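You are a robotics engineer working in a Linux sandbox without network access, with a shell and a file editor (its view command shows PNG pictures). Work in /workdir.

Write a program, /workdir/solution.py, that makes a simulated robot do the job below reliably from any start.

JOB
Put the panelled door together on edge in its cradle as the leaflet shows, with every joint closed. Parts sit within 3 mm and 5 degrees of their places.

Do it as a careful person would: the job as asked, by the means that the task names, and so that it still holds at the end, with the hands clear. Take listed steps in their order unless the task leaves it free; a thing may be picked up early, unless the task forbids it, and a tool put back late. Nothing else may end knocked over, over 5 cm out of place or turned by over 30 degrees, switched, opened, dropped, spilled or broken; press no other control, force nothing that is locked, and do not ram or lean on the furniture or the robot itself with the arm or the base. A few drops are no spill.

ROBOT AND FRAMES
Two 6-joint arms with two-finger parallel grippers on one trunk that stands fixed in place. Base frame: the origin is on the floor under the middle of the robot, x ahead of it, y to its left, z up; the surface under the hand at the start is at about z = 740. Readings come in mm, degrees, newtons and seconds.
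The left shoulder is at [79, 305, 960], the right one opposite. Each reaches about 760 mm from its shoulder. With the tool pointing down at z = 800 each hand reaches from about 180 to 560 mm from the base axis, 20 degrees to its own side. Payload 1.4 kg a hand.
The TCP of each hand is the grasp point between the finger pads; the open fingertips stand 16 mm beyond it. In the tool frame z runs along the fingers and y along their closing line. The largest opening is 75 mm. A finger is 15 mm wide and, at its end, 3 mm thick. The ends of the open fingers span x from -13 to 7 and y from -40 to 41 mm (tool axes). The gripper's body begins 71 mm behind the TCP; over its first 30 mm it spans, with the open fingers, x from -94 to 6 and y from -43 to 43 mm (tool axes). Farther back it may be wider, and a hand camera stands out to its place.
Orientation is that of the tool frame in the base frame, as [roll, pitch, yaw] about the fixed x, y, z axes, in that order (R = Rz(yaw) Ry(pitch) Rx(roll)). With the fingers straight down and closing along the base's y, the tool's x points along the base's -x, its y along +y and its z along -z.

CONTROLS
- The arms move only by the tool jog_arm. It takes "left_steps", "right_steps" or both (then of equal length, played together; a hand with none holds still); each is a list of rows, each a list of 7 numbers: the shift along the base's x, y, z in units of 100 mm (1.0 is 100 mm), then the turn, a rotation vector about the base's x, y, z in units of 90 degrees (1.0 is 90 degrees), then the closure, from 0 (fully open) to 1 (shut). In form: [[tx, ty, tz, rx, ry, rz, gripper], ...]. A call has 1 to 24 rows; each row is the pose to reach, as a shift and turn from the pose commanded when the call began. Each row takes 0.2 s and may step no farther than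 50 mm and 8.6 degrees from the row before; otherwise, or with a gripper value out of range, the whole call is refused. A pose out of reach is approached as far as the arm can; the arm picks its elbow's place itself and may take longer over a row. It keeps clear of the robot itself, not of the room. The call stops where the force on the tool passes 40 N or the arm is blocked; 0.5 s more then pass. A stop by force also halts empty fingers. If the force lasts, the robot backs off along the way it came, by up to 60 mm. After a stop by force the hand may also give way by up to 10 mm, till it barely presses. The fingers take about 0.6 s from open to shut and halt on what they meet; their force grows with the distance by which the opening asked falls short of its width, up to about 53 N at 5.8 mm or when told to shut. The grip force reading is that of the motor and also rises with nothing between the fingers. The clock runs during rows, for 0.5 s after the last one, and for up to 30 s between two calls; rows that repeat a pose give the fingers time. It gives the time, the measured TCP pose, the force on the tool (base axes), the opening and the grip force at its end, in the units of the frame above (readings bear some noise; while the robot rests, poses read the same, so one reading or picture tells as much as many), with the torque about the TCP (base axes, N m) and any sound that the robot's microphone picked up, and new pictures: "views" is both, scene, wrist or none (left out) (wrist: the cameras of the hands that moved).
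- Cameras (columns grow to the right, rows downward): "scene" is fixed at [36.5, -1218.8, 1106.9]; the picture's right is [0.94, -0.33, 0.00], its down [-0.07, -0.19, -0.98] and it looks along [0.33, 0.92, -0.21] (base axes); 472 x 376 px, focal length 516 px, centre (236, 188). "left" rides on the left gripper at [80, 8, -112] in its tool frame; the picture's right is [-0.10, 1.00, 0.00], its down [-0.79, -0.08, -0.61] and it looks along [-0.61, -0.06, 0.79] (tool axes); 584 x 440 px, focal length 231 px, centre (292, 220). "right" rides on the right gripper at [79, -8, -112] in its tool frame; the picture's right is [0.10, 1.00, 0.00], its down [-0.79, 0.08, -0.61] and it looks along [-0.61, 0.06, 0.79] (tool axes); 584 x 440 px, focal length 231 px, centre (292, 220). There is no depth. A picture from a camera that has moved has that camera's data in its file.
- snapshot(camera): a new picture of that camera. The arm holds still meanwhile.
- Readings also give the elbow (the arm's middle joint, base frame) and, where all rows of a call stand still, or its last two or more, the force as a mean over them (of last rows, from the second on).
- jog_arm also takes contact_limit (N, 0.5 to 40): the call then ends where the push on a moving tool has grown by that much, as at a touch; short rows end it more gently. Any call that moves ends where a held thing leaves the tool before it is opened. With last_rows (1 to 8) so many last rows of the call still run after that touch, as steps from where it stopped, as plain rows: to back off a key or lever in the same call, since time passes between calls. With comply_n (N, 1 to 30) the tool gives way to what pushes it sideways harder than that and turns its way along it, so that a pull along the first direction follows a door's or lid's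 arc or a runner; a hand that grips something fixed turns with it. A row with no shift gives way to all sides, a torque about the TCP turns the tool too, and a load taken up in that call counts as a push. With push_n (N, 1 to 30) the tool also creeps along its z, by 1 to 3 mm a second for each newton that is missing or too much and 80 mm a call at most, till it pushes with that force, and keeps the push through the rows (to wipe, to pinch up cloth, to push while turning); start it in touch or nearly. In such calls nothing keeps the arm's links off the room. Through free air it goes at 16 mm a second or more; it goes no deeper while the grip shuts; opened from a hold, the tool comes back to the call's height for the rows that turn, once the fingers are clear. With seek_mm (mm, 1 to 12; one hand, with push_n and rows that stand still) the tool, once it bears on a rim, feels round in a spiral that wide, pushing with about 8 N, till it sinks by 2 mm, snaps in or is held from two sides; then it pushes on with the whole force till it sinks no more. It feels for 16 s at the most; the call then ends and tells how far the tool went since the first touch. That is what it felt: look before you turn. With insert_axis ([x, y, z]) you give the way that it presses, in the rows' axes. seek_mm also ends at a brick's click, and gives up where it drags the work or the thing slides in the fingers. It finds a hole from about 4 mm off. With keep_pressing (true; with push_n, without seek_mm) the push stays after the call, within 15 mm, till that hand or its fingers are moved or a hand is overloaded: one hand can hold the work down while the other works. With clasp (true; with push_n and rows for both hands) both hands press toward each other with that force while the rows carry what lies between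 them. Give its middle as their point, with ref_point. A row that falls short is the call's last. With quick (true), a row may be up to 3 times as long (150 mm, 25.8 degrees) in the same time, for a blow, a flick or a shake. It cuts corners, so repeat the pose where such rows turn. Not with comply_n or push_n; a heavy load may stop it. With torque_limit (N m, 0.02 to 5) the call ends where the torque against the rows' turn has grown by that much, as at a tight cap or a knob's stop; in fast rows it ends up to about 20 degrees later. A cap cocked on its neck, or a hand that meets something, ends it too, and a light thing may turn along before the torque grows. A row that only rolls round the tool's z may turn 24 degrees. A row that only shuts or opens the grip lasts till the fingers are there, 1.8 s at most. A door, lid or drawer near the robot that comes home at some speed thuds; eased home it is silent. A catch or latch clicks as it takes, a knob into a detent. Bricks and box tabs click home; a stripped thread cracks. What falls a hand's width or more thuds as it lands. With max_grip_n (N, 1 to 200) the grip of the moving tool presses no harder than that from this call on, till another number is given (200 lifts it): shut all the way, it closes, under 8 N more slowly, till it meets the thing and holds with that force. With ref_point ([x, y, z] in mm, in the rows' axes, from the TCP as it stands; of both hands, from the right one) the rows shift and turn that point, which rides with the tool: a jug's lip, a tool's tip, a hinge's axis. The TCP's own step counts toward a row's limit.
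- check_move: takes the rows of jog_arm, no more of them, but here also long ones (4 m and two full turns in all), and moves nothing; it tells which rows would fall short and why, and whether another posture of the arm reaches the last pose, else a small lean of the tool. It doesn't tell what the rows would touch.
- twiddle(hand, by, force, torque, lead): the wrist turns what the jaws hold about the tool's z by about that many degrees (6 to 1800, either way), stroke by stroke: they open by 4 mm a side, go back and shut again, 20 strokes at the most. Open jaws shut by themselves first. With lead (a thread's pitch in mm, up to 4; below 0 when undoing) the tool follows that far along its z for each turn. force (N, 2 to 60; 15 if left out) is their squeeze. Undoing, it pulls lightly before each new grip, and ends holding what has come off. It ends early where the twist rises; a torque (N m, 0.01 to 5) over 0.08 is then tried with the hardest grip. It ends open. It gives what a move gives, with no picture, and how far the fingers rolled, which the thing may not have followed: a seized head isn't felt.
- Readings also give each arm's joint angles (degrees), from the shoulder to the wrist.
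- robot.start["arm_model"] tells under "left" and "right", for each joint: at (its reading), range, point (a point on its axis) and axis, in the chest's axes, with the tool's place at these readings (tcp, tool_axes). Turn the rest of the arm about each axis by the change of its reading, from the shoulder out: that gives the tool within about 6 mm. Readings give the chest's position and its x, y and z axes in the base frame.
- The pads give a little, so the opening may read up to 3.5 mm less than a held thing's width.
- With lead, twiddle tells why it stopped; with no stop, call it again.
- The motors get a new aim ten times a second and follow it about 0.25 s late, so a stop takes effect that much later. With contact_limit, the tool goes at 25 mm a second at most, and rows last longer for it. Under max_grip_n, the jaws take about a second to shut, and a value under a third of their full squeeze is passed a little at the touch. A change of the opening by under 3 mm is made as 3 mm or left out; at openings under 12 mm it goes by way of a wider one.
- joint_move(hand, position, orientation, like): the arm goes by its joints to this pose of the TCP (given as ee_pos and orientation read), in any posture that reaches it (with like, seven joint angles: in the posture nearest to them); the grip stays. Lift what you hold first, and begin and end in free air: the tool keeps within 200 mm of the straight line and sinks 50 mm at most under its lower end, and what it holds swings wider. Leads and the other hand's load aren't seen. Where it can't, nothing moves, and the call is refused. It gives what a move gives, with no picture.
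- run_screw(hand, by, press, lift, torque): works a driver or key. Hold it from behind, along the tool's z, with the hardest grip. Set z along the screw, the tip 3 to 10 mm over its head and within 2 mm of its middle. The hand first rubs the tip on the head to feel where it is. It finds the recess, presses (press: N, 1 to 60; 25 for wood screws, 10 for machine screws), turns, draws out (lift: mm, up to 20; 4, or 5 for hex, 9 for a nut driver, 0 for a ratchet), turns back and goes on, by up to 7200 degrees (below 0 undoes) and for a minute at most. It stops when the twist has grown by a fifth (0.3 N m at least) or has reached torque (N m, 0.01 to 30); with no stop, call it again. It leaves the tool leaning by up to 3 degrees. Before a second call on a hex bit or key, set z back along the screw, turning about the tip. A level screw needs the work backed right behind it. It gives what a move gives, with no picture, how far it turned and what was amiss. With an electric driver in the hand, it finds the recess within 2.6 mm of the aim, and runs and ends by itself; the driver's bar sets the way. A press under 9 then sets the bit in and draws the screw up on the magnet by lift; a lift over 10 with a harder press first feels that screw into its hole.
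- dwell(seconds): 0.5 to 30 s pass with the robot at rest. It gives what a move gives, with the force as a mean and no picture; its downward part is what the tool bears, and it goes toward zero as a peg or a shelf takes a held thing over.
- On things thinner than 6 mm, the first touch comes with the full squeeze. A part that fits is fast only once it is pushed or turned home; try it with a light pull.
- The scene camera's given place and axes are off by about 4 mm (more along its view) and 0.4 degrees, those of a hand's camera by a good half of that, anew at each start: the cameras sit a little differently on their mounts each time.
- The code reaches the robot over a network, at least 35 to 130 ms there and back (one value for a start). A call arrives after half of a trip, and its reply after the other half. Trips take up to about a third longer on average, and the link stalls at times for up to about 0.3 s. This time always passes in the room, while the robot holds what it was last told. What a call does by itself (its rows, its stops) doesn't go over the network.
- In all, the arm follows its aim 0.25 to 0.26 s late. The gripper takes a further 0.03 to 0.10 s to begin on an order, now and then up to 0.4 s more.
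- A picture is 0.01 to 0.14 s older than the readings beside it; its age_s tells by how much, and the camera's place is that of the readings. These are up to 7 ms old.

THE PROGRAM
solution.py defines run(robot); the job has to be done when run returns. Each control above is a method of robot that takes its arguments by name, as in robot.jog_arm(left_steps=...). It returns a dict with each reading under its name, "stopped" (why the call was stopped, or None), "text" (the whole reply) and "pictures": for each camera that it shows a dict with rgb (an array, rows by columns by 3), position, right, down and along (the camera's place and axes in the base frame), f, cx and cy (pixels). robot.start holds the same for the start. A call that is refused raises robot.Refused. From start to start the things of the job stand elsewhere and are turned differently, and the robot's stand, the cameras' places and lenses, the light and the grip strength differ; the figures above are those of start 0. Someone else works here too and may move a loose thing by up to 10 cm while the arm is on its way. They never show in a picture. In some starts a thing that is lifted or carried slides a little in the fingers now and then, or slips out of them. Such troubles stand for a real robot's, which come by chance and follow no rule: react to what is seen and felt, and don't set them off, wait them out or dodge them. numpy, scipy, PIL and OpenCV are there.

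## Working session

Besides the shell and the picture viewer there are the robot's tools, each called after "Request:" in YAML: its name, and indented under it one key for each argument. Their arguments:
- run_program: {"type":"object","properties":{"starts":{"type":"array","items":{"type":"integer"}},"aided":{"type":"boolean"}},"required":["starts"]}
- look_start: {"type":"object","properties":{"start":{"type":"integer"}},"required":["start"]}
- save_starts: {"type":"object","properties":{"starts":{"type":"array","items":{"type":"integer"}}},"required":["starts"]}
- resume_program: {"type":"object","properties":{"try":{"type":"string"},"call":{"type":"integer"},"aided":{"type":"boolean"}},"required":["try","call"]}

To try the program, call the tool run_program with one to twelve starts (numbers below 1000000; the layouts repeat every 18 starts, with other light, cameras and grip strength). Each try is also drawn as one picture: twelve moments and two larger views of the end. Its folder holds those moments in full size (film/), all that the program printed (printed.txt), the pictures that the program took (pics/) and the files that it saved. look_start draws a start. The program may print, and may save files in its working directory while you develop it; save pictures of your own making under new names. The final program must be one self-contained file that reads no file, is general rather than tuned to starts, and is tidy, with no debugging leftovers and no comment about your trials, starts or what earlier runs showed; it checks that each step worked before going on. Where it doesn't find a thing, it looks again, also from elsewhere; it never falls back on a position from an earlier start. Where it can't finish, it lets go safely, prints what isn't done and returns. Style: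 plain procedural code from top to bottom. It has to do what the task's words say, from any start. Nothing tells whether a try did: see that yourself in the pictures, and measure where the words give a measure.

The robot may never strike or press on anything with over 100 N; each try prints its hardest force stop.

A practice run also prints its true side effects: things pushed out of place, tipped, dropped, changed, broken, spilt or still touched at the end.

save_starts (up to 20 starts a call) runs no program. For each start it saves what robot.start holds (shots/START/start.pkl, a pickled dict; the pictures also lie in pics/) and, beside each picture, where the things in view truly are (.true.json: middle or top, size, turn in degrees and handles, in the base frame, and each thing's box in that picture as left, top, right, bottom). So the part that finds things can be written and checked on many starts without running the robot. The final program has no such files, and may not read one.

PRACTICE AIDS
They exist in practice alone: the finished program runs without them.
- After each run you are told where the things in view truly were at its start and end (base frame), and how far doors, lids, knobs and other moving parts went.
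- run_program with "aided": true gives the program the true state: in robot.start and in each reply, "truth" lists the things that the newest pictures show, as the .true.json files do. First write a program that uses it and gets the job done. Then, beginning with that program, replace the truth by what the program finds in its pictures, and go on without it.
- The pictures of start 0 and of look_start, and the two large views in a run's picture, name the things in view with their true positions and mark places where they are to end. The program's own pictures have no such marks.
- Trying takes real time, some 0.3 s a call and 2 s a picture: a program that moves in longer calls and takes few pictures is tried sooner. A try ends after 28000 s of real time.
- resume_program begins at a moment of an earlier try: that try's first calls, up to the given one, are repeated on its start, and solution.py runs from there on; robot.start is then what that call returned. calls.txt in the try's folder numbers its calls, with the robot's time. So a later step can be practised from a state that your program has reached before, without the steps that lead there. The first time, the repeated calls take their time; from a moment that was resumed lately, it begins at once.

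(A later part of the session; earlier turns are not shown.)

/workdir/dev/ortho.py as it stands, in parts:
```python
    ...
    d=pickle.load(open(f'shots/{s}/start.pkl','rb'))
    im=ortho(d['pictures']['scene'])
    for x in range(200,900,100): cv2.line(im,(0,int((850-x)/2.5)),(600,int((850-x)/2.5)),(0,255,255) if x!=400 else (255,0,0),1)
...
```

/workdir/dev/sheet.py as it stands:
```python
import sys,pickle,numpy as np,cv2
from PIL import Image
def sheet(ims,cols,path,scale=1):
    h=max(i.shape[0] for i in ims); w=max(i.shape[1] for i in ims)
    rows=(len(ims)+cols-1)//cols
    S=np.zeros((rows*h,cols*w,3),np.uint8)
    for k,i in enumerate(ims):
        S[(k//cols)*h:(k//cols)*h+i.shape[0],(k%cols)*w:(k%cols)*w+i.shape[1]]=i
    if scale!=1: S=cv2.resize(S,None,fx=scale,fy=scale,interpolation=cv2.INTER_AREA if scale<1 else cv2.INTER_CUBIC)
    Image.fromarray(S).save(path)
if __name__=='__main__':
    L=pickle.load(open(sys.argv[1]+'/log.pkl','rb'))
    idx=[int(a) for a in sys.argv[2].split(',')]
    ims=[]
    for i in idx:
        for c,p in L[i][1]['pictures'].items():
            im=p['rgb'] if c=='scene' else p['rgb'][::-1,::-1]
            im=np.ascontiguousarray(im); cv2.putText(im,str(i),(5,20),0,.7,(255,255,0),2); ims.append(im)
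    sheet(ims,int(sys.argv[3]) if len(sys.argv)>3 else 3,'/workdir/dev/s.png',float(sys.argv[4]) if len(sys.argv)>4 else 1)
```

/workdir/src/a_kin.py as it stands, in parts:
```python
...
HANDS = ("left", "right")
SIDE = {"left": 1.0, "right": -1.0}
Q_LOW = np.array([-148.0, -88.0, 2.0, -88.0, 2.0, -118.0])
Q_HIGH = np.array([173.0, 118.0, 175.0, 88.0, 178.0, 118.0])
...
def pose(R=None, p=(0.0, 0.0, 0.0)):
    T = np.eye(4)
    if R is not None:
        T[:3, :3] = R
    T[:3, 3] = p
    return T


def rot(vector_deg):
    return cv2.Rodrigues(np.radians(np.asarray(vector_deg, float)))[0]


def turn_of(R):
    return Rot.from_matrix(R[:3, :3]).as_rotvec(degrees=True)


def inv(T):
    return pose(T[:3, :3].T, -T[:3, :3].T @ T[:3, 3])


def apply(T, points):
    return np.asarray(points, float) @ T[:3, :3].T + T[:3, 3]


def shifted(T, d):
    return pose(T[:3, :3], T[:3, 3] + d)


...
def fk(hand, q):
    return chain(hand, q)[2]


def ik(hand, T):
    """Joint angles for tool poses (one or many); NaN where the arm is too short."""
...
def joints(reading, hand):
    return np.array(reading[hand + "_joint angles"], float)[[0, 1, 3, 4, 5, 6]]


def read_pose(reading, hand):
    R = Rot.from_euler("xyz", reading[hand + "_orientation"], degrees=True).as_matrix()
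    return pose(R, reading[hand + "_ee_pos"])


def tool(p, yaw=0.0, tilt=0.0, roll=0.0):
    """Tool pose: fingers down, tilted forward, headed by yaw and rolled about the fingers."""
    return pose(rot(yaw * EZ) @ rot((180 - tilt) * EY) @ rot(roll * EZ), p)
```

View /workdir/dev/s.png

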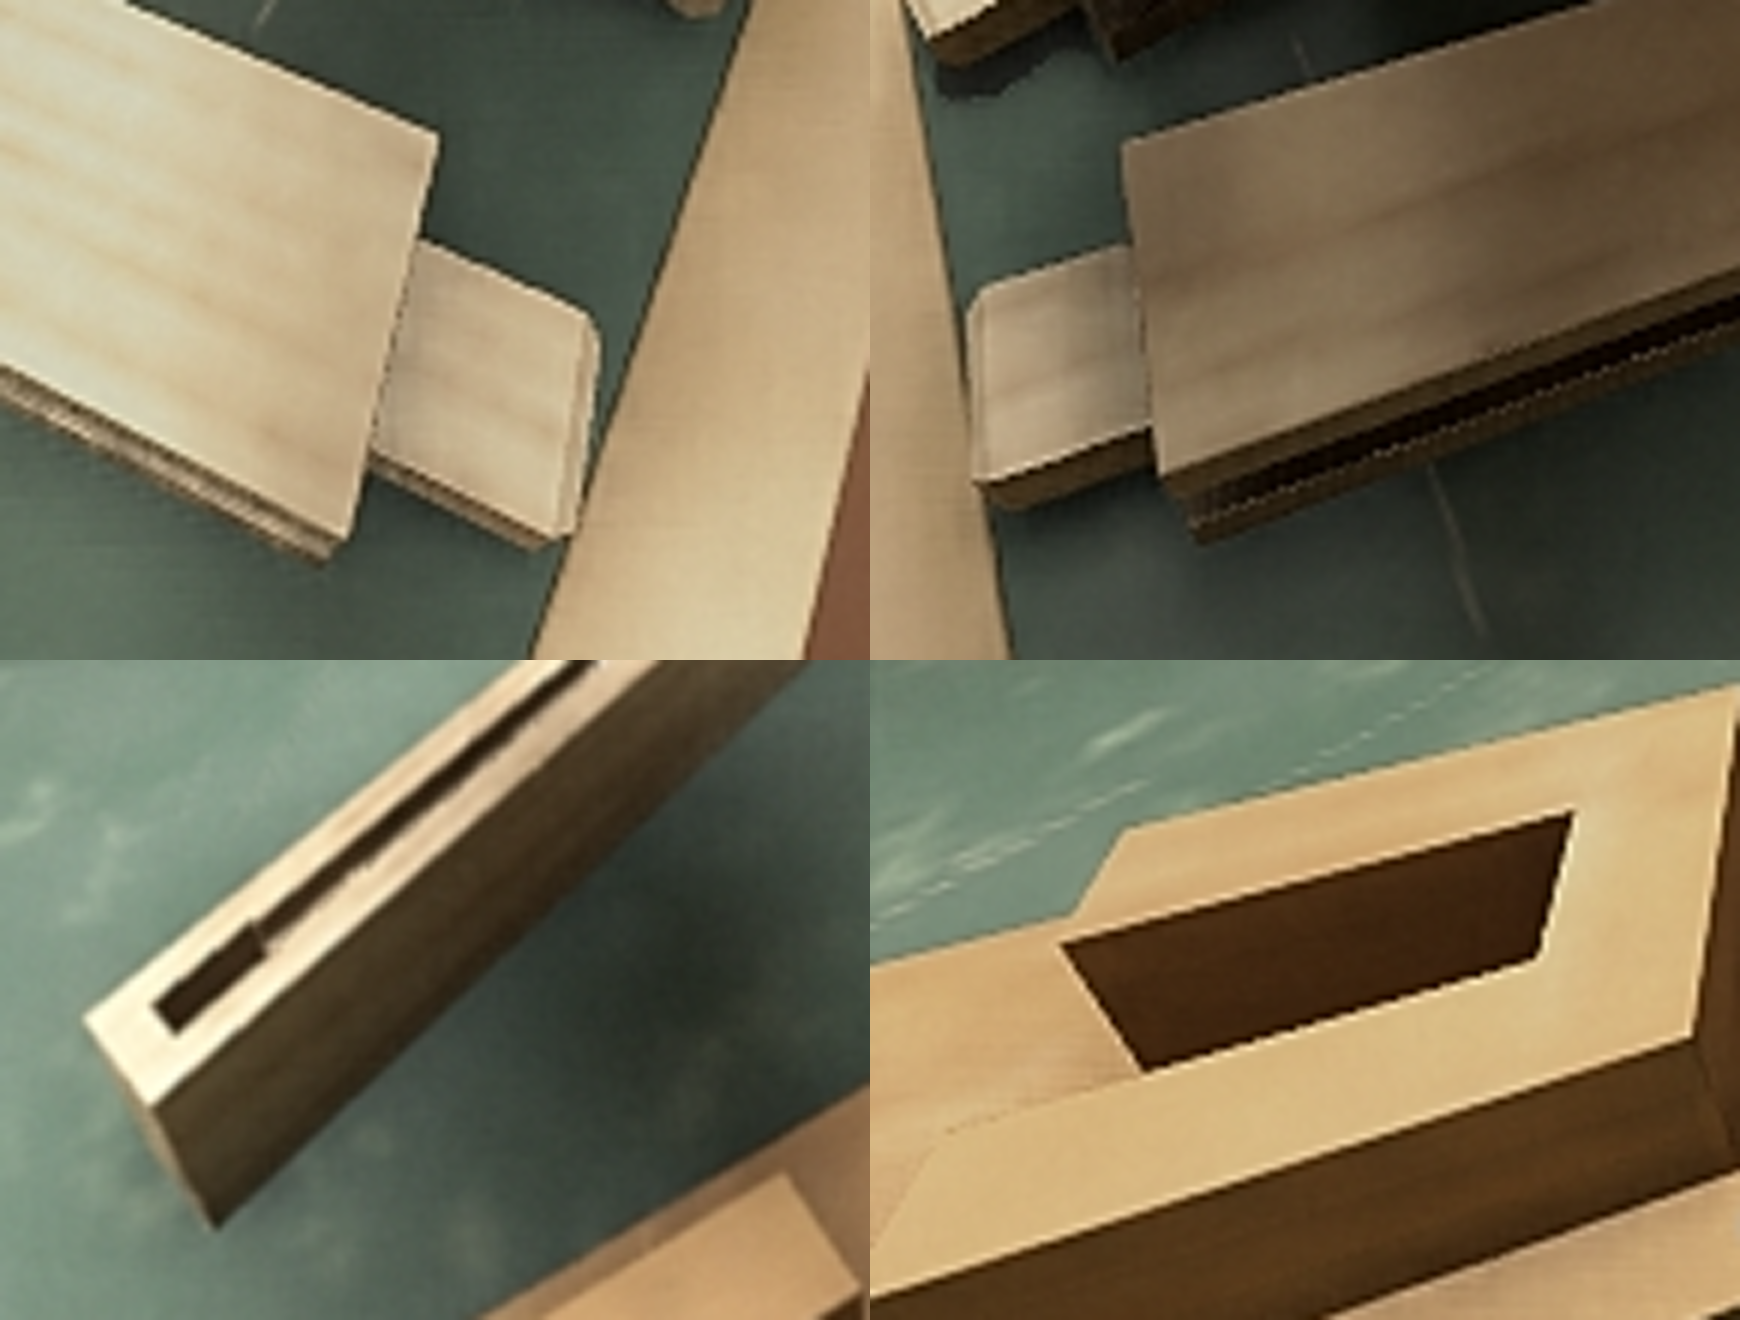

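```bash
cd /workdir
cat > dev/watch.py <<'E'
import os as _os, threading as _th, time as _time, sys as _sys
def _watchdog(limit):
    def f():
        t0=_time.monotonic()
        e=_th.Event()
        while _time.monotonic()-t0<limit: e.wait(2)
        print('WATCHDOG',flush=True); _os._exit(3)
    _th.Thread(target=f,daemon=True).start()
E
python3 - <<'E'
import sys;sys.path.insert(0,'src')
from a_kin import *
print(apply(tool((330,150,950),0,20),[(100,0,-112)]))
E
ls runs/004_start13 runs/004_start13/pics | tr '\n' ' '; cat runs/004_start13/pics/005_left.json
python3 - <<'E'
import sys,glob,cv2,numpy as np
sys.path.insert(0,'dev')
from sheet import sheet
from PIL import Image
ims=[np.array(Image.open(f).convert('RGB'))[::-1,::-1] for f in sorted(glob.glob('runs/004_start13/pics/0*_left.png'))]
print(len(ims))
sheet(ims[2:11],3,'dev/s.png')
E
```

```text
[[ 197.72448187  150.         1021.0435592 ]]
runs/004_start13: pics printed.txt solution.py  runs/004_start13/pics: 000_left.json 000_left.png 000_right.json 000_right.png 000_scene.json 000_scene.png 001_left.json 001_left.png 002_right.json 002_right.png 004_left.json 004_left.png 005_left.json 005_left.png 007_left.json 007_left.png 008_left.json 008_left.png 009_left.json 009_left.png 011_left.json 011_left.png 012_left.json 012_left.png 013_left.json 013_left.png 015_left.json 015_left.png 016_left.json 016_left.png 017_left.json 017_left.png 019_left.json 019_left.png 020_left.json 020_left.png 021_left.json 021_left.png 023_left.json 023_left.png {"position": [484.4, 113.5, 979.8], "right": [0.2422, 0.967, 0.0791], "down": [-0.08, -0.0614, 0.9949], "along": [0.9669, -0.2474, 0.0625], "f": 231.0, "cx": 292.0, "cy": 220.0, "age_s": 0.051}17
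```

View /workdir/dev/s.png

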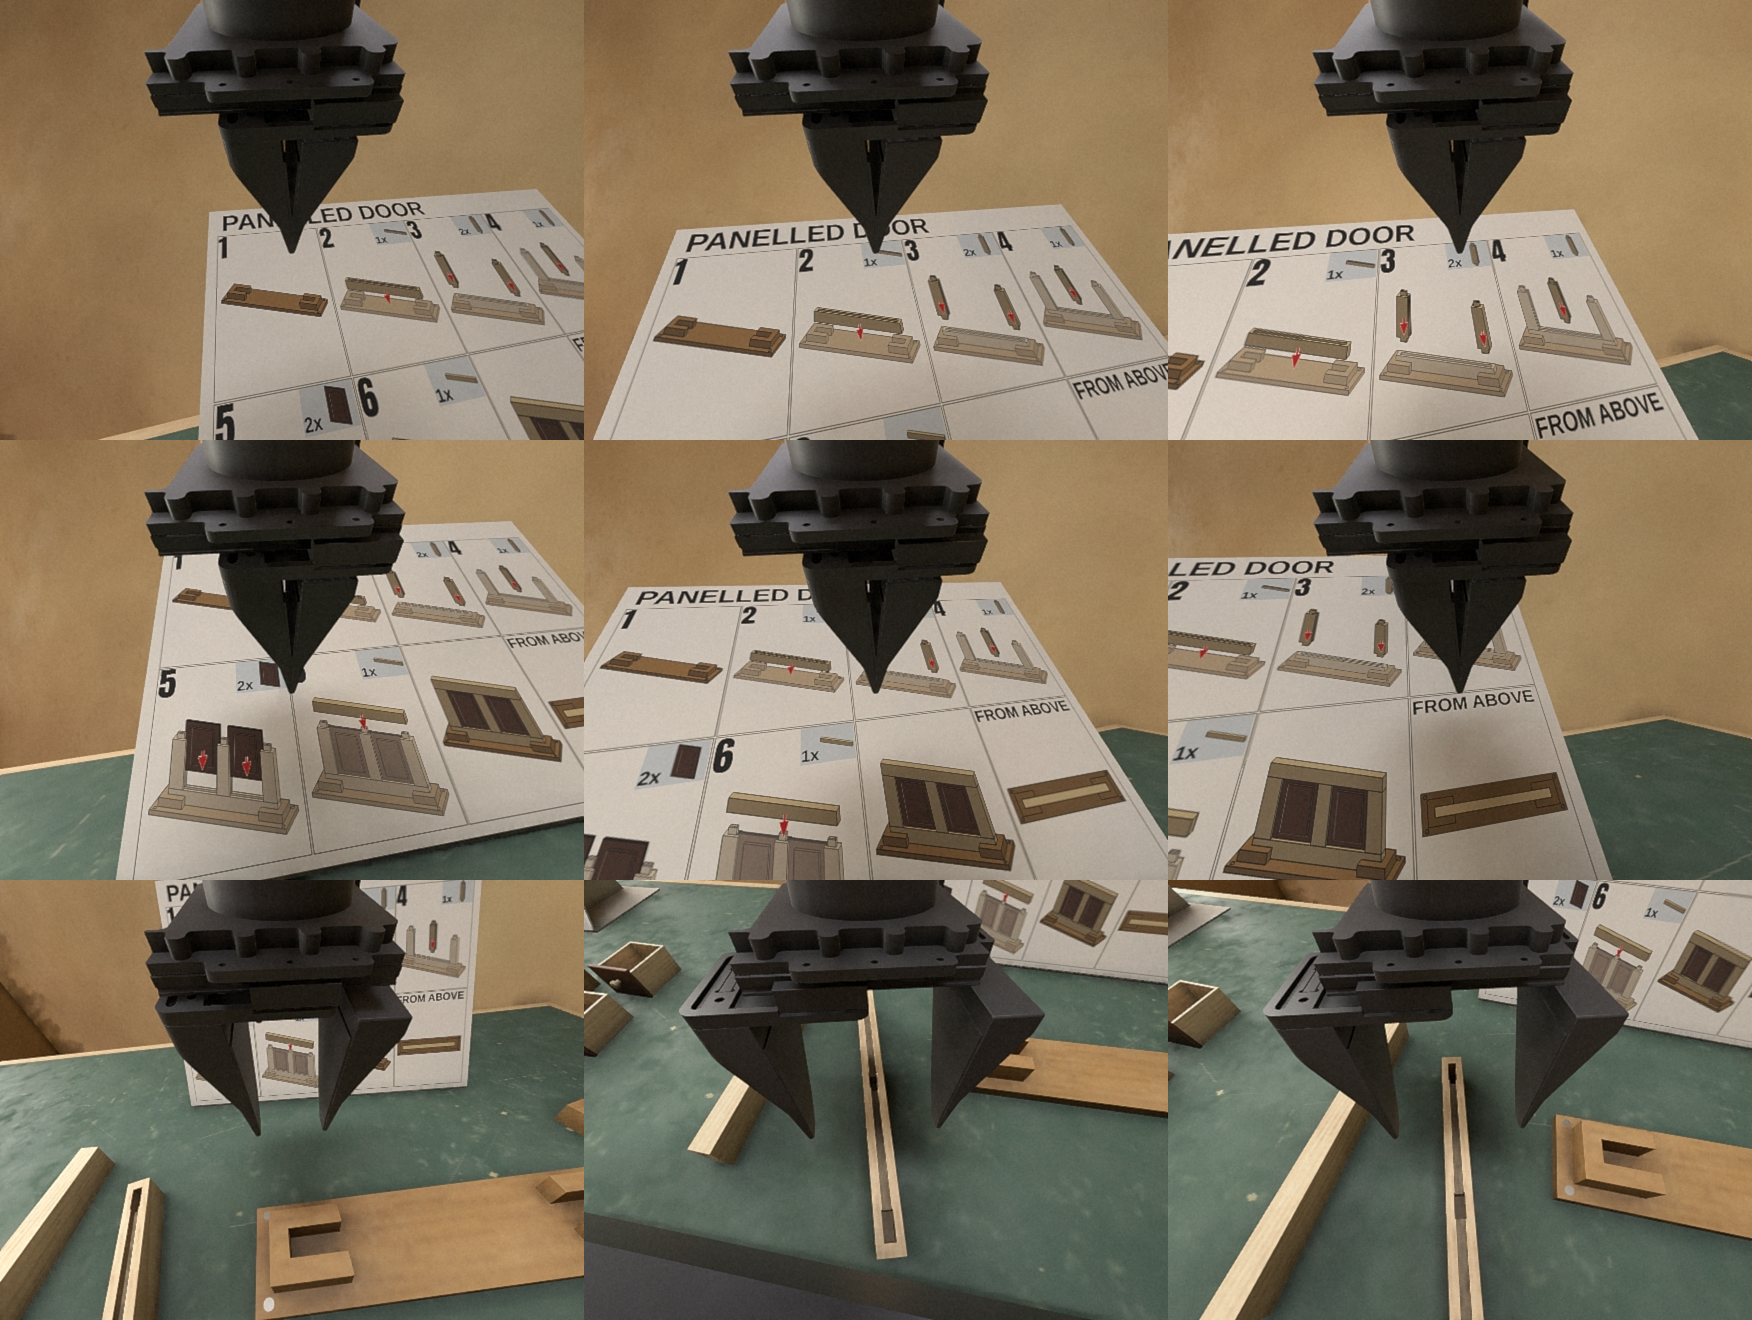

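```bash
cd /workdir; cat > dev/watch.py <<'E'
import os as _os, threading as _th, time as _time, sys as _sys, signal as _sig
class _Timeout(BaseException): pass
def _watchdog(limit):
    def f():
        t0=_time.monotonic()
        e=_th.Event()
        while _time.monotonic()-t0<limit+40: e.wait(2)
        print('WATCHDOG kill',flush=True); _os._exit(3)
    _th.Thread(target=f,daemon=True).start()
    def g(*a): raise _Timeout()
    try:
        _sig.signal(_sig.SIGALRM,g); _sig.alarm(int(limit))
    except Exception as e: print('no alarm',e)
E
cat > dev/mock0.py <<'E'
import sys,pickle,importlib.util,os
sys.path.insert(0,'/workdir/src')
from a_kin import *
class Robot:
    class Refused(Exception): pass
    def __init__(s,n):
        s.start=pickle.load(open(f'/workdir/shots/{n}/start.pkl','rb'))
        s.T={h:read_pose(s.start,h) for h in HANDS};s.n=0;s.pics=0
    def reply(s):
        r=dict(s.start);r['pictures']={}
        for h in HANDS:
            q=ik(h,s.T[h]);r[h+'_joint angles']=[q[0],q[1],0,*q[2:]];r[h+'_ee_pos']=list(s.T[h][:3,3]);r[h+'_orientation']=list(Rot.from_matrix(s.T[h][:3,:3]).as_euler('xyz',degrees=True))
        return r
    def jog_arm(s,left_steps=None,right_steps=None,views='none',**k):
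        s.n+=1;s.pics+=views!='none'
        for h,rows in (('left',left_steps),('right',right_steps)):
            if rows is None: continue
            assert 1<=len(rows)<=24
            A=s.T[h];P=A
            for r in rows:
                r=np.array(r);B=pose(rot(r[3:6]*90)@A[:3,:3],A[:3,3]+r[:3]*100)
                assert np.linalg.norm(B[:3,3]-P[:3,3])<=50 and np.linalg.norm(turn_of(B@inv(P)))<=8.6
                P=B
            s.T[h]=P
        return s.reply()
    def dwell(s,seconds): return s.reply()
    def snapshot(s,camera): return s.reply()
    def check_move(s,**k): return s.reply()
os.chdir('/tmp')
sp=importlib.util.spec_from_file_location('sol','/workdir/solution.py');m=importlib.util.module_from_spec(sp);sp.loader.exec_module(m)
r=Robot(int(sys.argv[1]));m.run(r);print('calls',r.n,'pics',r.pics)
E
cat > dev/ex2.py <<'E'
import pickle
LOG=[]
def run(robot):
    _watchdog(600); t0=_time.monotonic()
    try: body(robot)
    finally: pickle.dump(LOG,open('log.pkl','wb'))
    print('real time',_time.monotonic()-t0, _os.cpu_count())
    t1=_time.process_time(); A=np.random.rand(200,200)
    for i in range(200): np.sin(A@A)
    print('bench',_time.process_time()-t1)
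    _watchdog(2)
    try:
        for i in range(10000): np.sin(A@A)
        print('watchdog did not fire')
    except _Timeout: print('watchdog fired')
def body(robot):
    LOG.append(('start',robot.start))
    qc={h:ik(h,read_pose(robot.start,h)) for h in HANDS}
    G={'left':0,'right':0}
    def go(h,T,g=None,views='wrist',tag=''):
        if g is not None: G[h]=g
        q=ik(h,T)
        if not np.all((q>Q_LOW+3)&(q<Q_HIGH-3)) or q[2]<25: print('skip',h,T[:3,3],q.round()); return
        q0=qc[h]
        for n in range(1,80):
            Ts=[fk(h,q0+(q-q0)*i/n) for i in range(n+1)]
            if all(np.linalg.norm(a[:3,3]-b[:3,3])<35 and np.linalg.norm(turn_of(b@inv(a)))<8 for a,b in zip(Ts,Ts[1:])): break
        Ts+=[Ts[-1]]*2
        while len(Ts)>1:
            A=Ts[0];part=Ts[1:21];Ts=Ts[len(part):]
            r=robot.jog_arm(**{h+'_steps':[[*((B[:3,3]-A[:3,3])/100),*(turn_of(B@inv(A))/90),G[h]] for B in part]},views=views if len(Ts)==1 else 'none')
        qc[h]=q
        e=joints(r,h)-q
        out=[l for l in r['text'].split('\n') if 'reach' in l or 'sound' in l]
        print(len(LOG),h,T[:3,3].round(),e.round(2),r['stopped'],out)
        if out or r['stopped']: qc[h]=joints(r,h)
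        r['qc']=q
        LOG.append((h,r))
    def aim(target,yaw,tilt,dist,roll=0):
        T=tool((0,0,0),yaw,tilt,roll)
        d=T[:3,:3]@np.array([-.25,0,.97])
        return shifted(T,np.array(target)-dist*d-T[:3,:3]@np.array([80,0,-112]))
    home={'left':tool((280,380,960),10,10),'right':tool((280,-420,980),-20,10)}
    go('left',home['left']);go('right',home['right'])
    rng=np.random.default_rng(1)
    for h in HANDS:
        n=0
        go(h,tool((360,SIDE[h]*150,960),0,20))
        for k in range(3000):
            if n>=26: break
            T=aim((370,-35+rng.uniform(-60,60),750),rng.uniform(-100,100),rng.uniform(-25,65),rng.uniform(220,400),rng.uniform(-25,25))
            q=ik(h,T)
            if not np.all((q>Q_LOW+5)&(q<Q_HIGH-5)) or q[2]<28: continue
            ok=True
            for s in np.linspace(0.1,1,12):
                B=fk(h,qc[h]+s*(q-qc[h]))
                P=apply(B,[(0,0,16),(100,0,-112),(-94,45,-71),(-94,-45,-71),(6,45,-71),(6,-45,-71),(-44,0,-200)])
                if P[:,2].min()<815 or P[:,0].max()>560 or np.any((P[:,0]<210)&(P[:,2]<920)) or P[:,0].min()<130 or np.any((P[:,1]<-200)&(P[:,0]>350)&(P[:,2]<940)): ok=False
            if ok:
                go(h,T,g=0 if n%5 else 0.5);n+=1
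        go(h,tool((360,SIDE[h]*150,980),0,20),views='none')
        go(h,home[h])
E
cat src/a_kin.py dev/watch.py dev/ex2.py > solution.py; timeout 200 python3 dev/mock0.py 13 | tail -8
```

```text
57 right [393.  12. 870.] [ 0. -0.  0. -0. -0.  0.] None []
58 right [286. -64. 902.] [ 0.  0.  0.  0. -0.  0.] None []
59 right [ 360. -150.  980.] [ 0. -0. -0.  0. -0.  0.] None []
60 right [ 280. -420.  980.] [-0. -0.  0.  0. -0. -0.] None []
real time 0.3952586089981196 2
bench 0.348317361
watchdog fired
calls 63 pics 58
```

Request:
run_program:
  starts: [13,31]

```text
start 13: the program ran to its end; ended at 170 s after 63 calls; force stops 0; side effects: none; picture: runs/005_start13/film.png
truly, at the start (base frame, mm): ash stile middle [306.0, 219.0, 758.0], turned -165.0 degrees; ash stile middle [354.0, 339.0, 758.0], turned -3.0 degrees; ash rail middle [267.0, -245.0, 750.0], turned -100.0 degrees; ash rail middle [258.0, -442.0, 750.0], turned -78.0 degrees; ash muntin middle [275.0, -330.0, 750.0], turned -90.0 degrees; walnut panel middle [425.0, -317.0, 823.0], turned -76.0 degrees; walnut panel middle [476.0, -305.0, 823.0], turned -76.0 degrees; panel holder middle [450.0, -311.0, 752.0], turned -76.0 degrees; leaflet middle [667.0, 31.0, 873.0], turned -94.0 degrees
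truly, at the end (base frame, mm): ash stile middle [306.0, 219.0, 758.0], turned -165.0 degrees; ash stile middle [354.0, 339.0, 758.0], turned -3.0 degrees; ash rail middle [267.0, -245.0, 750.0], turned -100.0 degrees; ash rail middle [258.0, -442.0, 750.0], turned -78.0 degrees; ash muntin middle [275.0, -330.0, 750.0], turned -90.0 degrees; walnut panel middle [425.0, -317.0, 823.0], turned -76.0 degrees; walnut panel middle [476.0, -305.0, 823.0], turned -76.0 degrees; model drawer middle [226.0, 595.0, 760.0], turned -87.0 degrees; panel holder middle [450.0, -311.0, 752.0], turned -76.0 degrees; model drawer middle [339.0, 595.0, 760.0], turned -90.0 degrees; model drawer middle [452.0, 596.0, 760.0], turned -93.0 degrees; striped model door middle [269.0, 725.0, 793.0], turned -90.0 degrees; narrow model backboard middle [311.0, 725.0, 793.0], turned -90.0 degrees; striped model door middle [231.0, 725.0, 793.0], turned -90.0 degrees; narrow model backboard middle [349.0, 725.0, 793.0], turned -90.0 degrees; wide model backboard middle [387.0, 725.0, 793.0], turned -90.0 degrees
-0.94 -0.44  1.27  0.89] None []
28 left [354.  22. 924.] [ 0.07 -1.29  1.14 -0.79 -0.78 -0.84] None []
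29 left [322. 149. 849.] [ 0.56  0.55 -0.86  1.73  1.22  0.8 ] None []
30 left [360. 150. 980.] [-0.2  -0.8   1.04 -0.99 -0.78 -0.56] None []
31 left [280. 380. 960.] [ 0.41  0.84 -0.91 -0.36  0.53  0.86] None []
32 right [ 360. -150.  960.] [ 0.1  -0.59  0.9   0.94 -0.58 -0.46] None []
33 right [315.  -9. 882.] [ 0.3  -0.72  0.88  0.66 -0.94 -0.28] None []
34 right [ 314.  -69. 1017.] [ 0.09  0.76  0.96 -0.45  0.75  0.88] None []
35 right [353. -86. 896.] [ 0.16  1.18 -0.74  0.73  0.57  0.72] None []
36 right [319. -32. 910.] [-0.26 -1.06  1.04 -0.41 -0.79 -0.71] None []
37 right [316.  -3. 968.] [ 0.32 -0.97  1.16 -0.87  0.61  0.47] None []
38 right [348.  -8. 942.] [ 0.31 -0.94  1.01 -0.54  0.58 -0.37] None []
39 right [290. -38. 977.] [-0.19  1.04 -0.73  0.55 -0.92  0.49] None []
40 right [332. -90. 870.] [ 0.32  0.82 -0.56  1.11  0.52  1.  ] None []
41 right [396.   9. 854.] [ 0.38 -1.97  2.46 -1.37  0.64 -0.21] None []
42 right [364. -76. 980.] [ 0.27  0.74 -0.53  0.72  0.76 -0.7 ] None []
43 right [ 347. -136.  885.] [ 0.45  0.87 -0.82  0.91  1.06  0.73] None []
44 right [320. -61. 915.] [-0.33 -0.68  1.   -0.77 -0.59 -0.73] None []
45 right [ 345. -124.  916.] [ 0.14  1.14 -0.97  0.85  0.95  0.72] None []
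46 right [347. -53. 887.] [-0.09 -1.06  1.41 -1.15 -0.61 -0.53] None []
47 right [398. -27. 880.] [ 0.21 -1.21  0.96 -0.44 -0.35 -0.49] None []
48 right [ 374. -146.  990.] [ 0.19  0.8  -0.46  0.33  0.96 -0.42] None []
49 right [297. -85. 923.] [-0.42  1.03 -0.82  0.84 -0.63  0.69] None []
50 right [363. -71. 937.] [ 0.27 -0.85  0.9  -0.7   0.63  0.74] None []
51 right [ 310. -129.  973.] [ 0.2   0.72 -0.42  0.48 -0.4   0.51] None []
52 right [341.  30. 881.] [-0.13 -1.09  1.43 -0.8  -0.77 -0.63] None []
53 right [368. -71. 958.] [ 0.01  1.11  1.08 -0.59  0.7  -0.69] None []
54 right [309. -91. 917.] [-0.24  0.85 -0.69  0.86 -0.57  0.73] None []
55 right [358.  20. 868.] [-0.37 -0.89  0.62 -0.27 -0.72 -0.64] None []
56 right [377. -35. 899.] [ 0.22  1.23 -0.38  0.37  0.74  0.65] None []
57 right [393.  12. 870.] [ 0.22 -1.32  1.01 -0.42 -0.59 -0.53] None []
58 right [286. -64. 902.] [-0.39  1.18 -0.77  0.97 -0.62  0.68] None []
59 right [ 360. -150.  980.] [-0.4  -0.7   1.24 -1.19  0.22  0.04] None []
60 right [ 280. -420.  980.] [ 0.34  0.96 -0.97 -0.78  0.61  0.82] None []
real time 61.53693923700121 2
bench 0.20146246200000006
watchdog fired

start 31: the program ran to its end; ended at 167 s after 63 calls; force stops 0; side effects: none; picture: runs/005_start31/film.png
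truly, at the start (base frame, mm): ash stile middle [306.0, 219.0, 758.0], turned -165.0 degrees; ash stile middle [354.0, 339.0, 758.0], turned -3.0 degrees; ash rail middle [267.0, -245.0, 750.0], turned -100.0 degrees; ash rail middle [258.0, -442.0, 750.0], turned -78.0 degrees; ash muntin middle [275.0, -330.0, 750.0], turned -90.0 degrees; walnut panel middle [425.0, -317.0, 823.0], turned -76.0 degrees; walnut panel middle [476.0, -305.0, 823.0], turned -76.0 degrees; panel holder middle [450.0, -311.0, 752.0], turned -76.0 degrees; leaflet middle [667.0, 31.0, 873.0], turned -94.0 degrees
truly, at the end (base frame, mm): ash stile middle [306.0, 219.0, 758.0], turned -165.0 degrees; ash stile middle [354.0, 339.0, 758.0], turned -3.0 degrees; ash rail middle [267.0, -245.0, 750.0], turned -100.0 degrees; ash rail middle [258.0, -442.0, 750.0], turned -78.0 degrees; ash muntin middle [275.0, -330.0, 750.0], turned -90.0 degrees; walnut panel middle [425.0, -317.0, 823.0], turned -76.0 degrees; walnut panel middle [476.0, -305.0, 823.0], turned -76.0 degrees; model drawer middle [226.0, 595.0, 760.0], turned -87.0 degrees; panel holder middle [450.0, -311.0, 752.0], turned -76.0 degrees; model drawer middle [339.0, 595.0, 760.0], turned -90.0 degrees; model drawer middle [452.0, 596.0, 760.0], turned -93.0 degrees; striped model door middle [269.0, 725.0, 793.0], turned -90.0 degrees; narrow model backboard middle [311.0, 725.0, 793.0], turned -90.0 degrees; striped model door middle [231.0, 725.0, 793.0], turned -90.0 degrees; narrow model backboard middle [349.0, 725.0, 793.0], turned -90.0 degrees; wide model backboard middle [387.0, 725.0, 793.0], turned -90.0 degrees
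 -0.54 -0.74  0.97  0.99] None []
28 left [354.  22. 924.] [ 0.17 -1.19  1.04 -0.69 -0.58 -0.84] None []
29 left [322. 149. 849.] [ 0.56  0.65 -0.76  1.13  1.22  0.9 ] None []
30 left [360. 150. 980.] [-0.3  -0.9   1.04 -0.79 -0.78 -0.76] None []
31 left [280. 380. 960.] [ 0.41  0.64 -0.51 -0.66  0.53  0.66] None []
32 right [ 360. -150.  960.] [-0.   -0.89  1.2   0.64 -0.48 -0.56] None []
33 right [315.  -9. 882.] [-0.   -1.02  1.48  0.36 -0.84 -0.58] None []
34 right [ 314.  -69. 1017.] [ 0.39  0.66  1.66 -1.35  0.65  0.78] None []
35 right [353. -86. 896.] [ 0.26  0.98 -0.54  0.63  0.67  0.72] None []
36 right [319. -32. 910.] [-0.36 -1.06  1.24 -0.71 -0.79 -0.71] None []
37 right [316.  -3. 968.] [ 0.32 -1.27  1.56 -0.97  0.61  0.67] None []
38 right [348.  -8. 942.] [ 0.31 -0.94  1.21 -0.64  0.58 -0.47] None []
39 right [290. -38. 977.] [-0.09  0.94 -0.73  0.65 -0.72  0.49] None []
40 right [332. -90. 870.] [ 0.52  1.02 -0.86  1.31  0.72  0.8 ] None []
41 right [396.   9. 854.] [ 0.28 -1.37  1.56 -0.87  0.64 -0.51] None []
42 right [364. -76. 980.] [ 0.37  1.14 -1.03  0.92  0.86 -0.6 ] None []
43 right [ 347. -136.  885.] [ 0.25  1.07 -0.72  0.91  0.66  0.73] None []
44 right [320. -61. 915.] [-0.23 -1.18  1.6  -1.17 -0.69 -0.53] None []
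45 right [ 345. -124.  916.] [ 0.24  1.04 -0.87  0.85  0.95  0.82] None []
46 right [347. -53. 887.] [ 0.01 -1.26  1.51 -0.95 -0.71 -0.43] None []
47 right [398. -27. 880.] [ 0.21 -1.21  0.86 -0.54 -0.35 -0.59] None []
48 right [ 374. -146.  990.] [ 0.09  1.   -0.66  0.73  0.66 -0.72] None []
49 right [297. -85. 923.] [-0.32  1.13 -0.92  0.94 -0.73  0.69] None []
50 right [363. -71. 937.] [ 0.17 -1.45  1.8  -1.2   0.63  0.74] None []
51 right [ 310. -129.  973.] [ 0.2   0.82 -0.92  0.98 -0.4   0.41] None []
52 right [341.  30. 881.] [-0.23 -0.69  0.53 -0.2  -0.67 -0.53] None []
53 right [368. -71. 958.] [ 0.11  0.91  0.58 -0.99  0.7  -0.29] None []
54 right [309. -91. 917.] [-0.34  0.85 -0.69  0.66 -0.47  0.83] None []
55 right [358.  20. 868.] [-0.17 -1.19  1.42 -0.97 -0.62 -0.64] None []
56 right [377. -35. 899.] [ 0.32  1.23 -0.48  0.37  0.74  0.65] None []
57 right [393.  12. 870.] [ 0.32 -1.52  1.51 -0.92 -0.59 -0.63] None []
58 right [286. -64. 902.] [-0.29  0.68 -0.77  1.27 -0.62  0.58] None []
59 right [ 360. -150.  980.] [ 0.3  -0.9   1.44 -0.99  0.52  0.64] None []
60 right [ 280. -420.  980.] [ 0.24  0.86 -0.87 -0.58  0.61  0.52] None []
real time 60.82449148500018 2
bench 0.2005948420000001
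watchdog fired
```

```bash
cd /workdir; ls runs; cut -c1-150 runs/005_start13/printed.txt | tail -16; tail -3 runs/005_start31/printed.txt
```

```text
002_start1
003_start0
004_start13
004_start31
005_start13
005_start31
48 right [ 374. -146.  990.] [ 0.19  0.8  -0.46  0.33  0.96 -0.42] None []
49 right [297. -85. 923.] [-0.42  1.03 -0.82  0.84 -0.63  0.69] None []
50 right [363. -71. 937.] [ 0.27 -0.85  0.9  -0.7   0.63  0.74] None []
51 right [ 310. -129.  973.] [ 0.2   0.72 -0.42  0.48 -0.4   0.51] None []
52 right [341.  30. 881.] [-0.13 -1.09  1.43 -0.8  -0.77 -0.63] None []
53 right [368. -71. 958.] [ 0.01  1.11  1.08 -0.59  0.7  -0.69] None []
54 right [309. -91. 917.] [-0.24  0.85 -0.69  0.86 -0.57  0.73] None []
55 right [358.  20. 868.] [-0.37 -0.89  0.62 -0.27 -0.72 -0.64] None []
56 right [377. -35. 899.] [ 0.22  1.23 -0.38  0.37  0.74  0.65] None []
57 right [393.  12. 870.] [ 0.22 -1.32  1.01 -0.42 -0.59 -0.53] None []
58 right [286. -64. 902.] [-0.39  1.18 -0.77  0.97 -0.62  0.68] None []
59 right [ 360. -150.  980.] [-0.4  -0.7   1.24 -1.19  0.22  0.04] None []
60 right [ 280. -420.  980.] [ 0.34  0.96 -0.97 -0.78  0.61  0.82] None []
real time 61.53693923700121 2
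bench 0.20146246200000006
watchdog fired
real time 60.82449148500018 2
bench 0.2005948420000001
watchdog fired
```

```bash
cd /workdir
python3 - <<'E'
import pickle,sys,cv2,numpy as np,glob
sys.path.insert(0,'dev')
from sheet import sheet
from PIL import Image
L=pickle.load(open('runs/005_start13/log.pkl','rb'))
def mx(h,lo,hi):
    a=[r['pictures'][h]['rgb'] for t,r in L if t==h and r['pictures'] and lo<r[h+'_width']<hi]
    print(h,len(a),[r[h+'_width'] for t,r in L if t==h and lo<r[h+'_width']<hi][:3])
    return np.percentile(a,90,axis=0).astype('u1')
ims=[mx('left',70,80),mx('left',30,45),mx('right',70,80),np.array(Image.open('runs/004_start13/pics/005_left.png').convert('RGB'))]
out=[]
for im in ims:
    im=(255*(im/255.)**.6).astype('u1')
    im=cv2.resize(im[170:440,100:490],None,fx=2.2,fy=2.2,interpolation=cv2.INTER_CUBIC)
    for x in range(100,490,20):
        cv2.line(im,(int((x-100)*2.2),0),(int((x-100)*2.2),900),(0,200,255) if x%100 else (255,0,0),1)
        if x%40==0: cv2.putText(im,str(x),(int((x-100)*2.2)+2,12),0,.45,(0,0,0),1)
    for y in range(180,440,20):
        cv2.line(im,(0,int((y-170)*2.2)),(900,int((y-170)*2.2)),(0,200,255) if y%100 else (255,0,0),1);cv2.putText(im,str(y),(0,int((y-170)*2.2)),0,.45,(0,0,0),1)
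    out.append(im)
sheet(out,2,'dev/s.png')
E
```

```text
left 22 [75.0, 75.0, 75.0]
left 7 [38.0, 38.0, 38.0]
right 22 [75.0, 75.0, 75.0]
```

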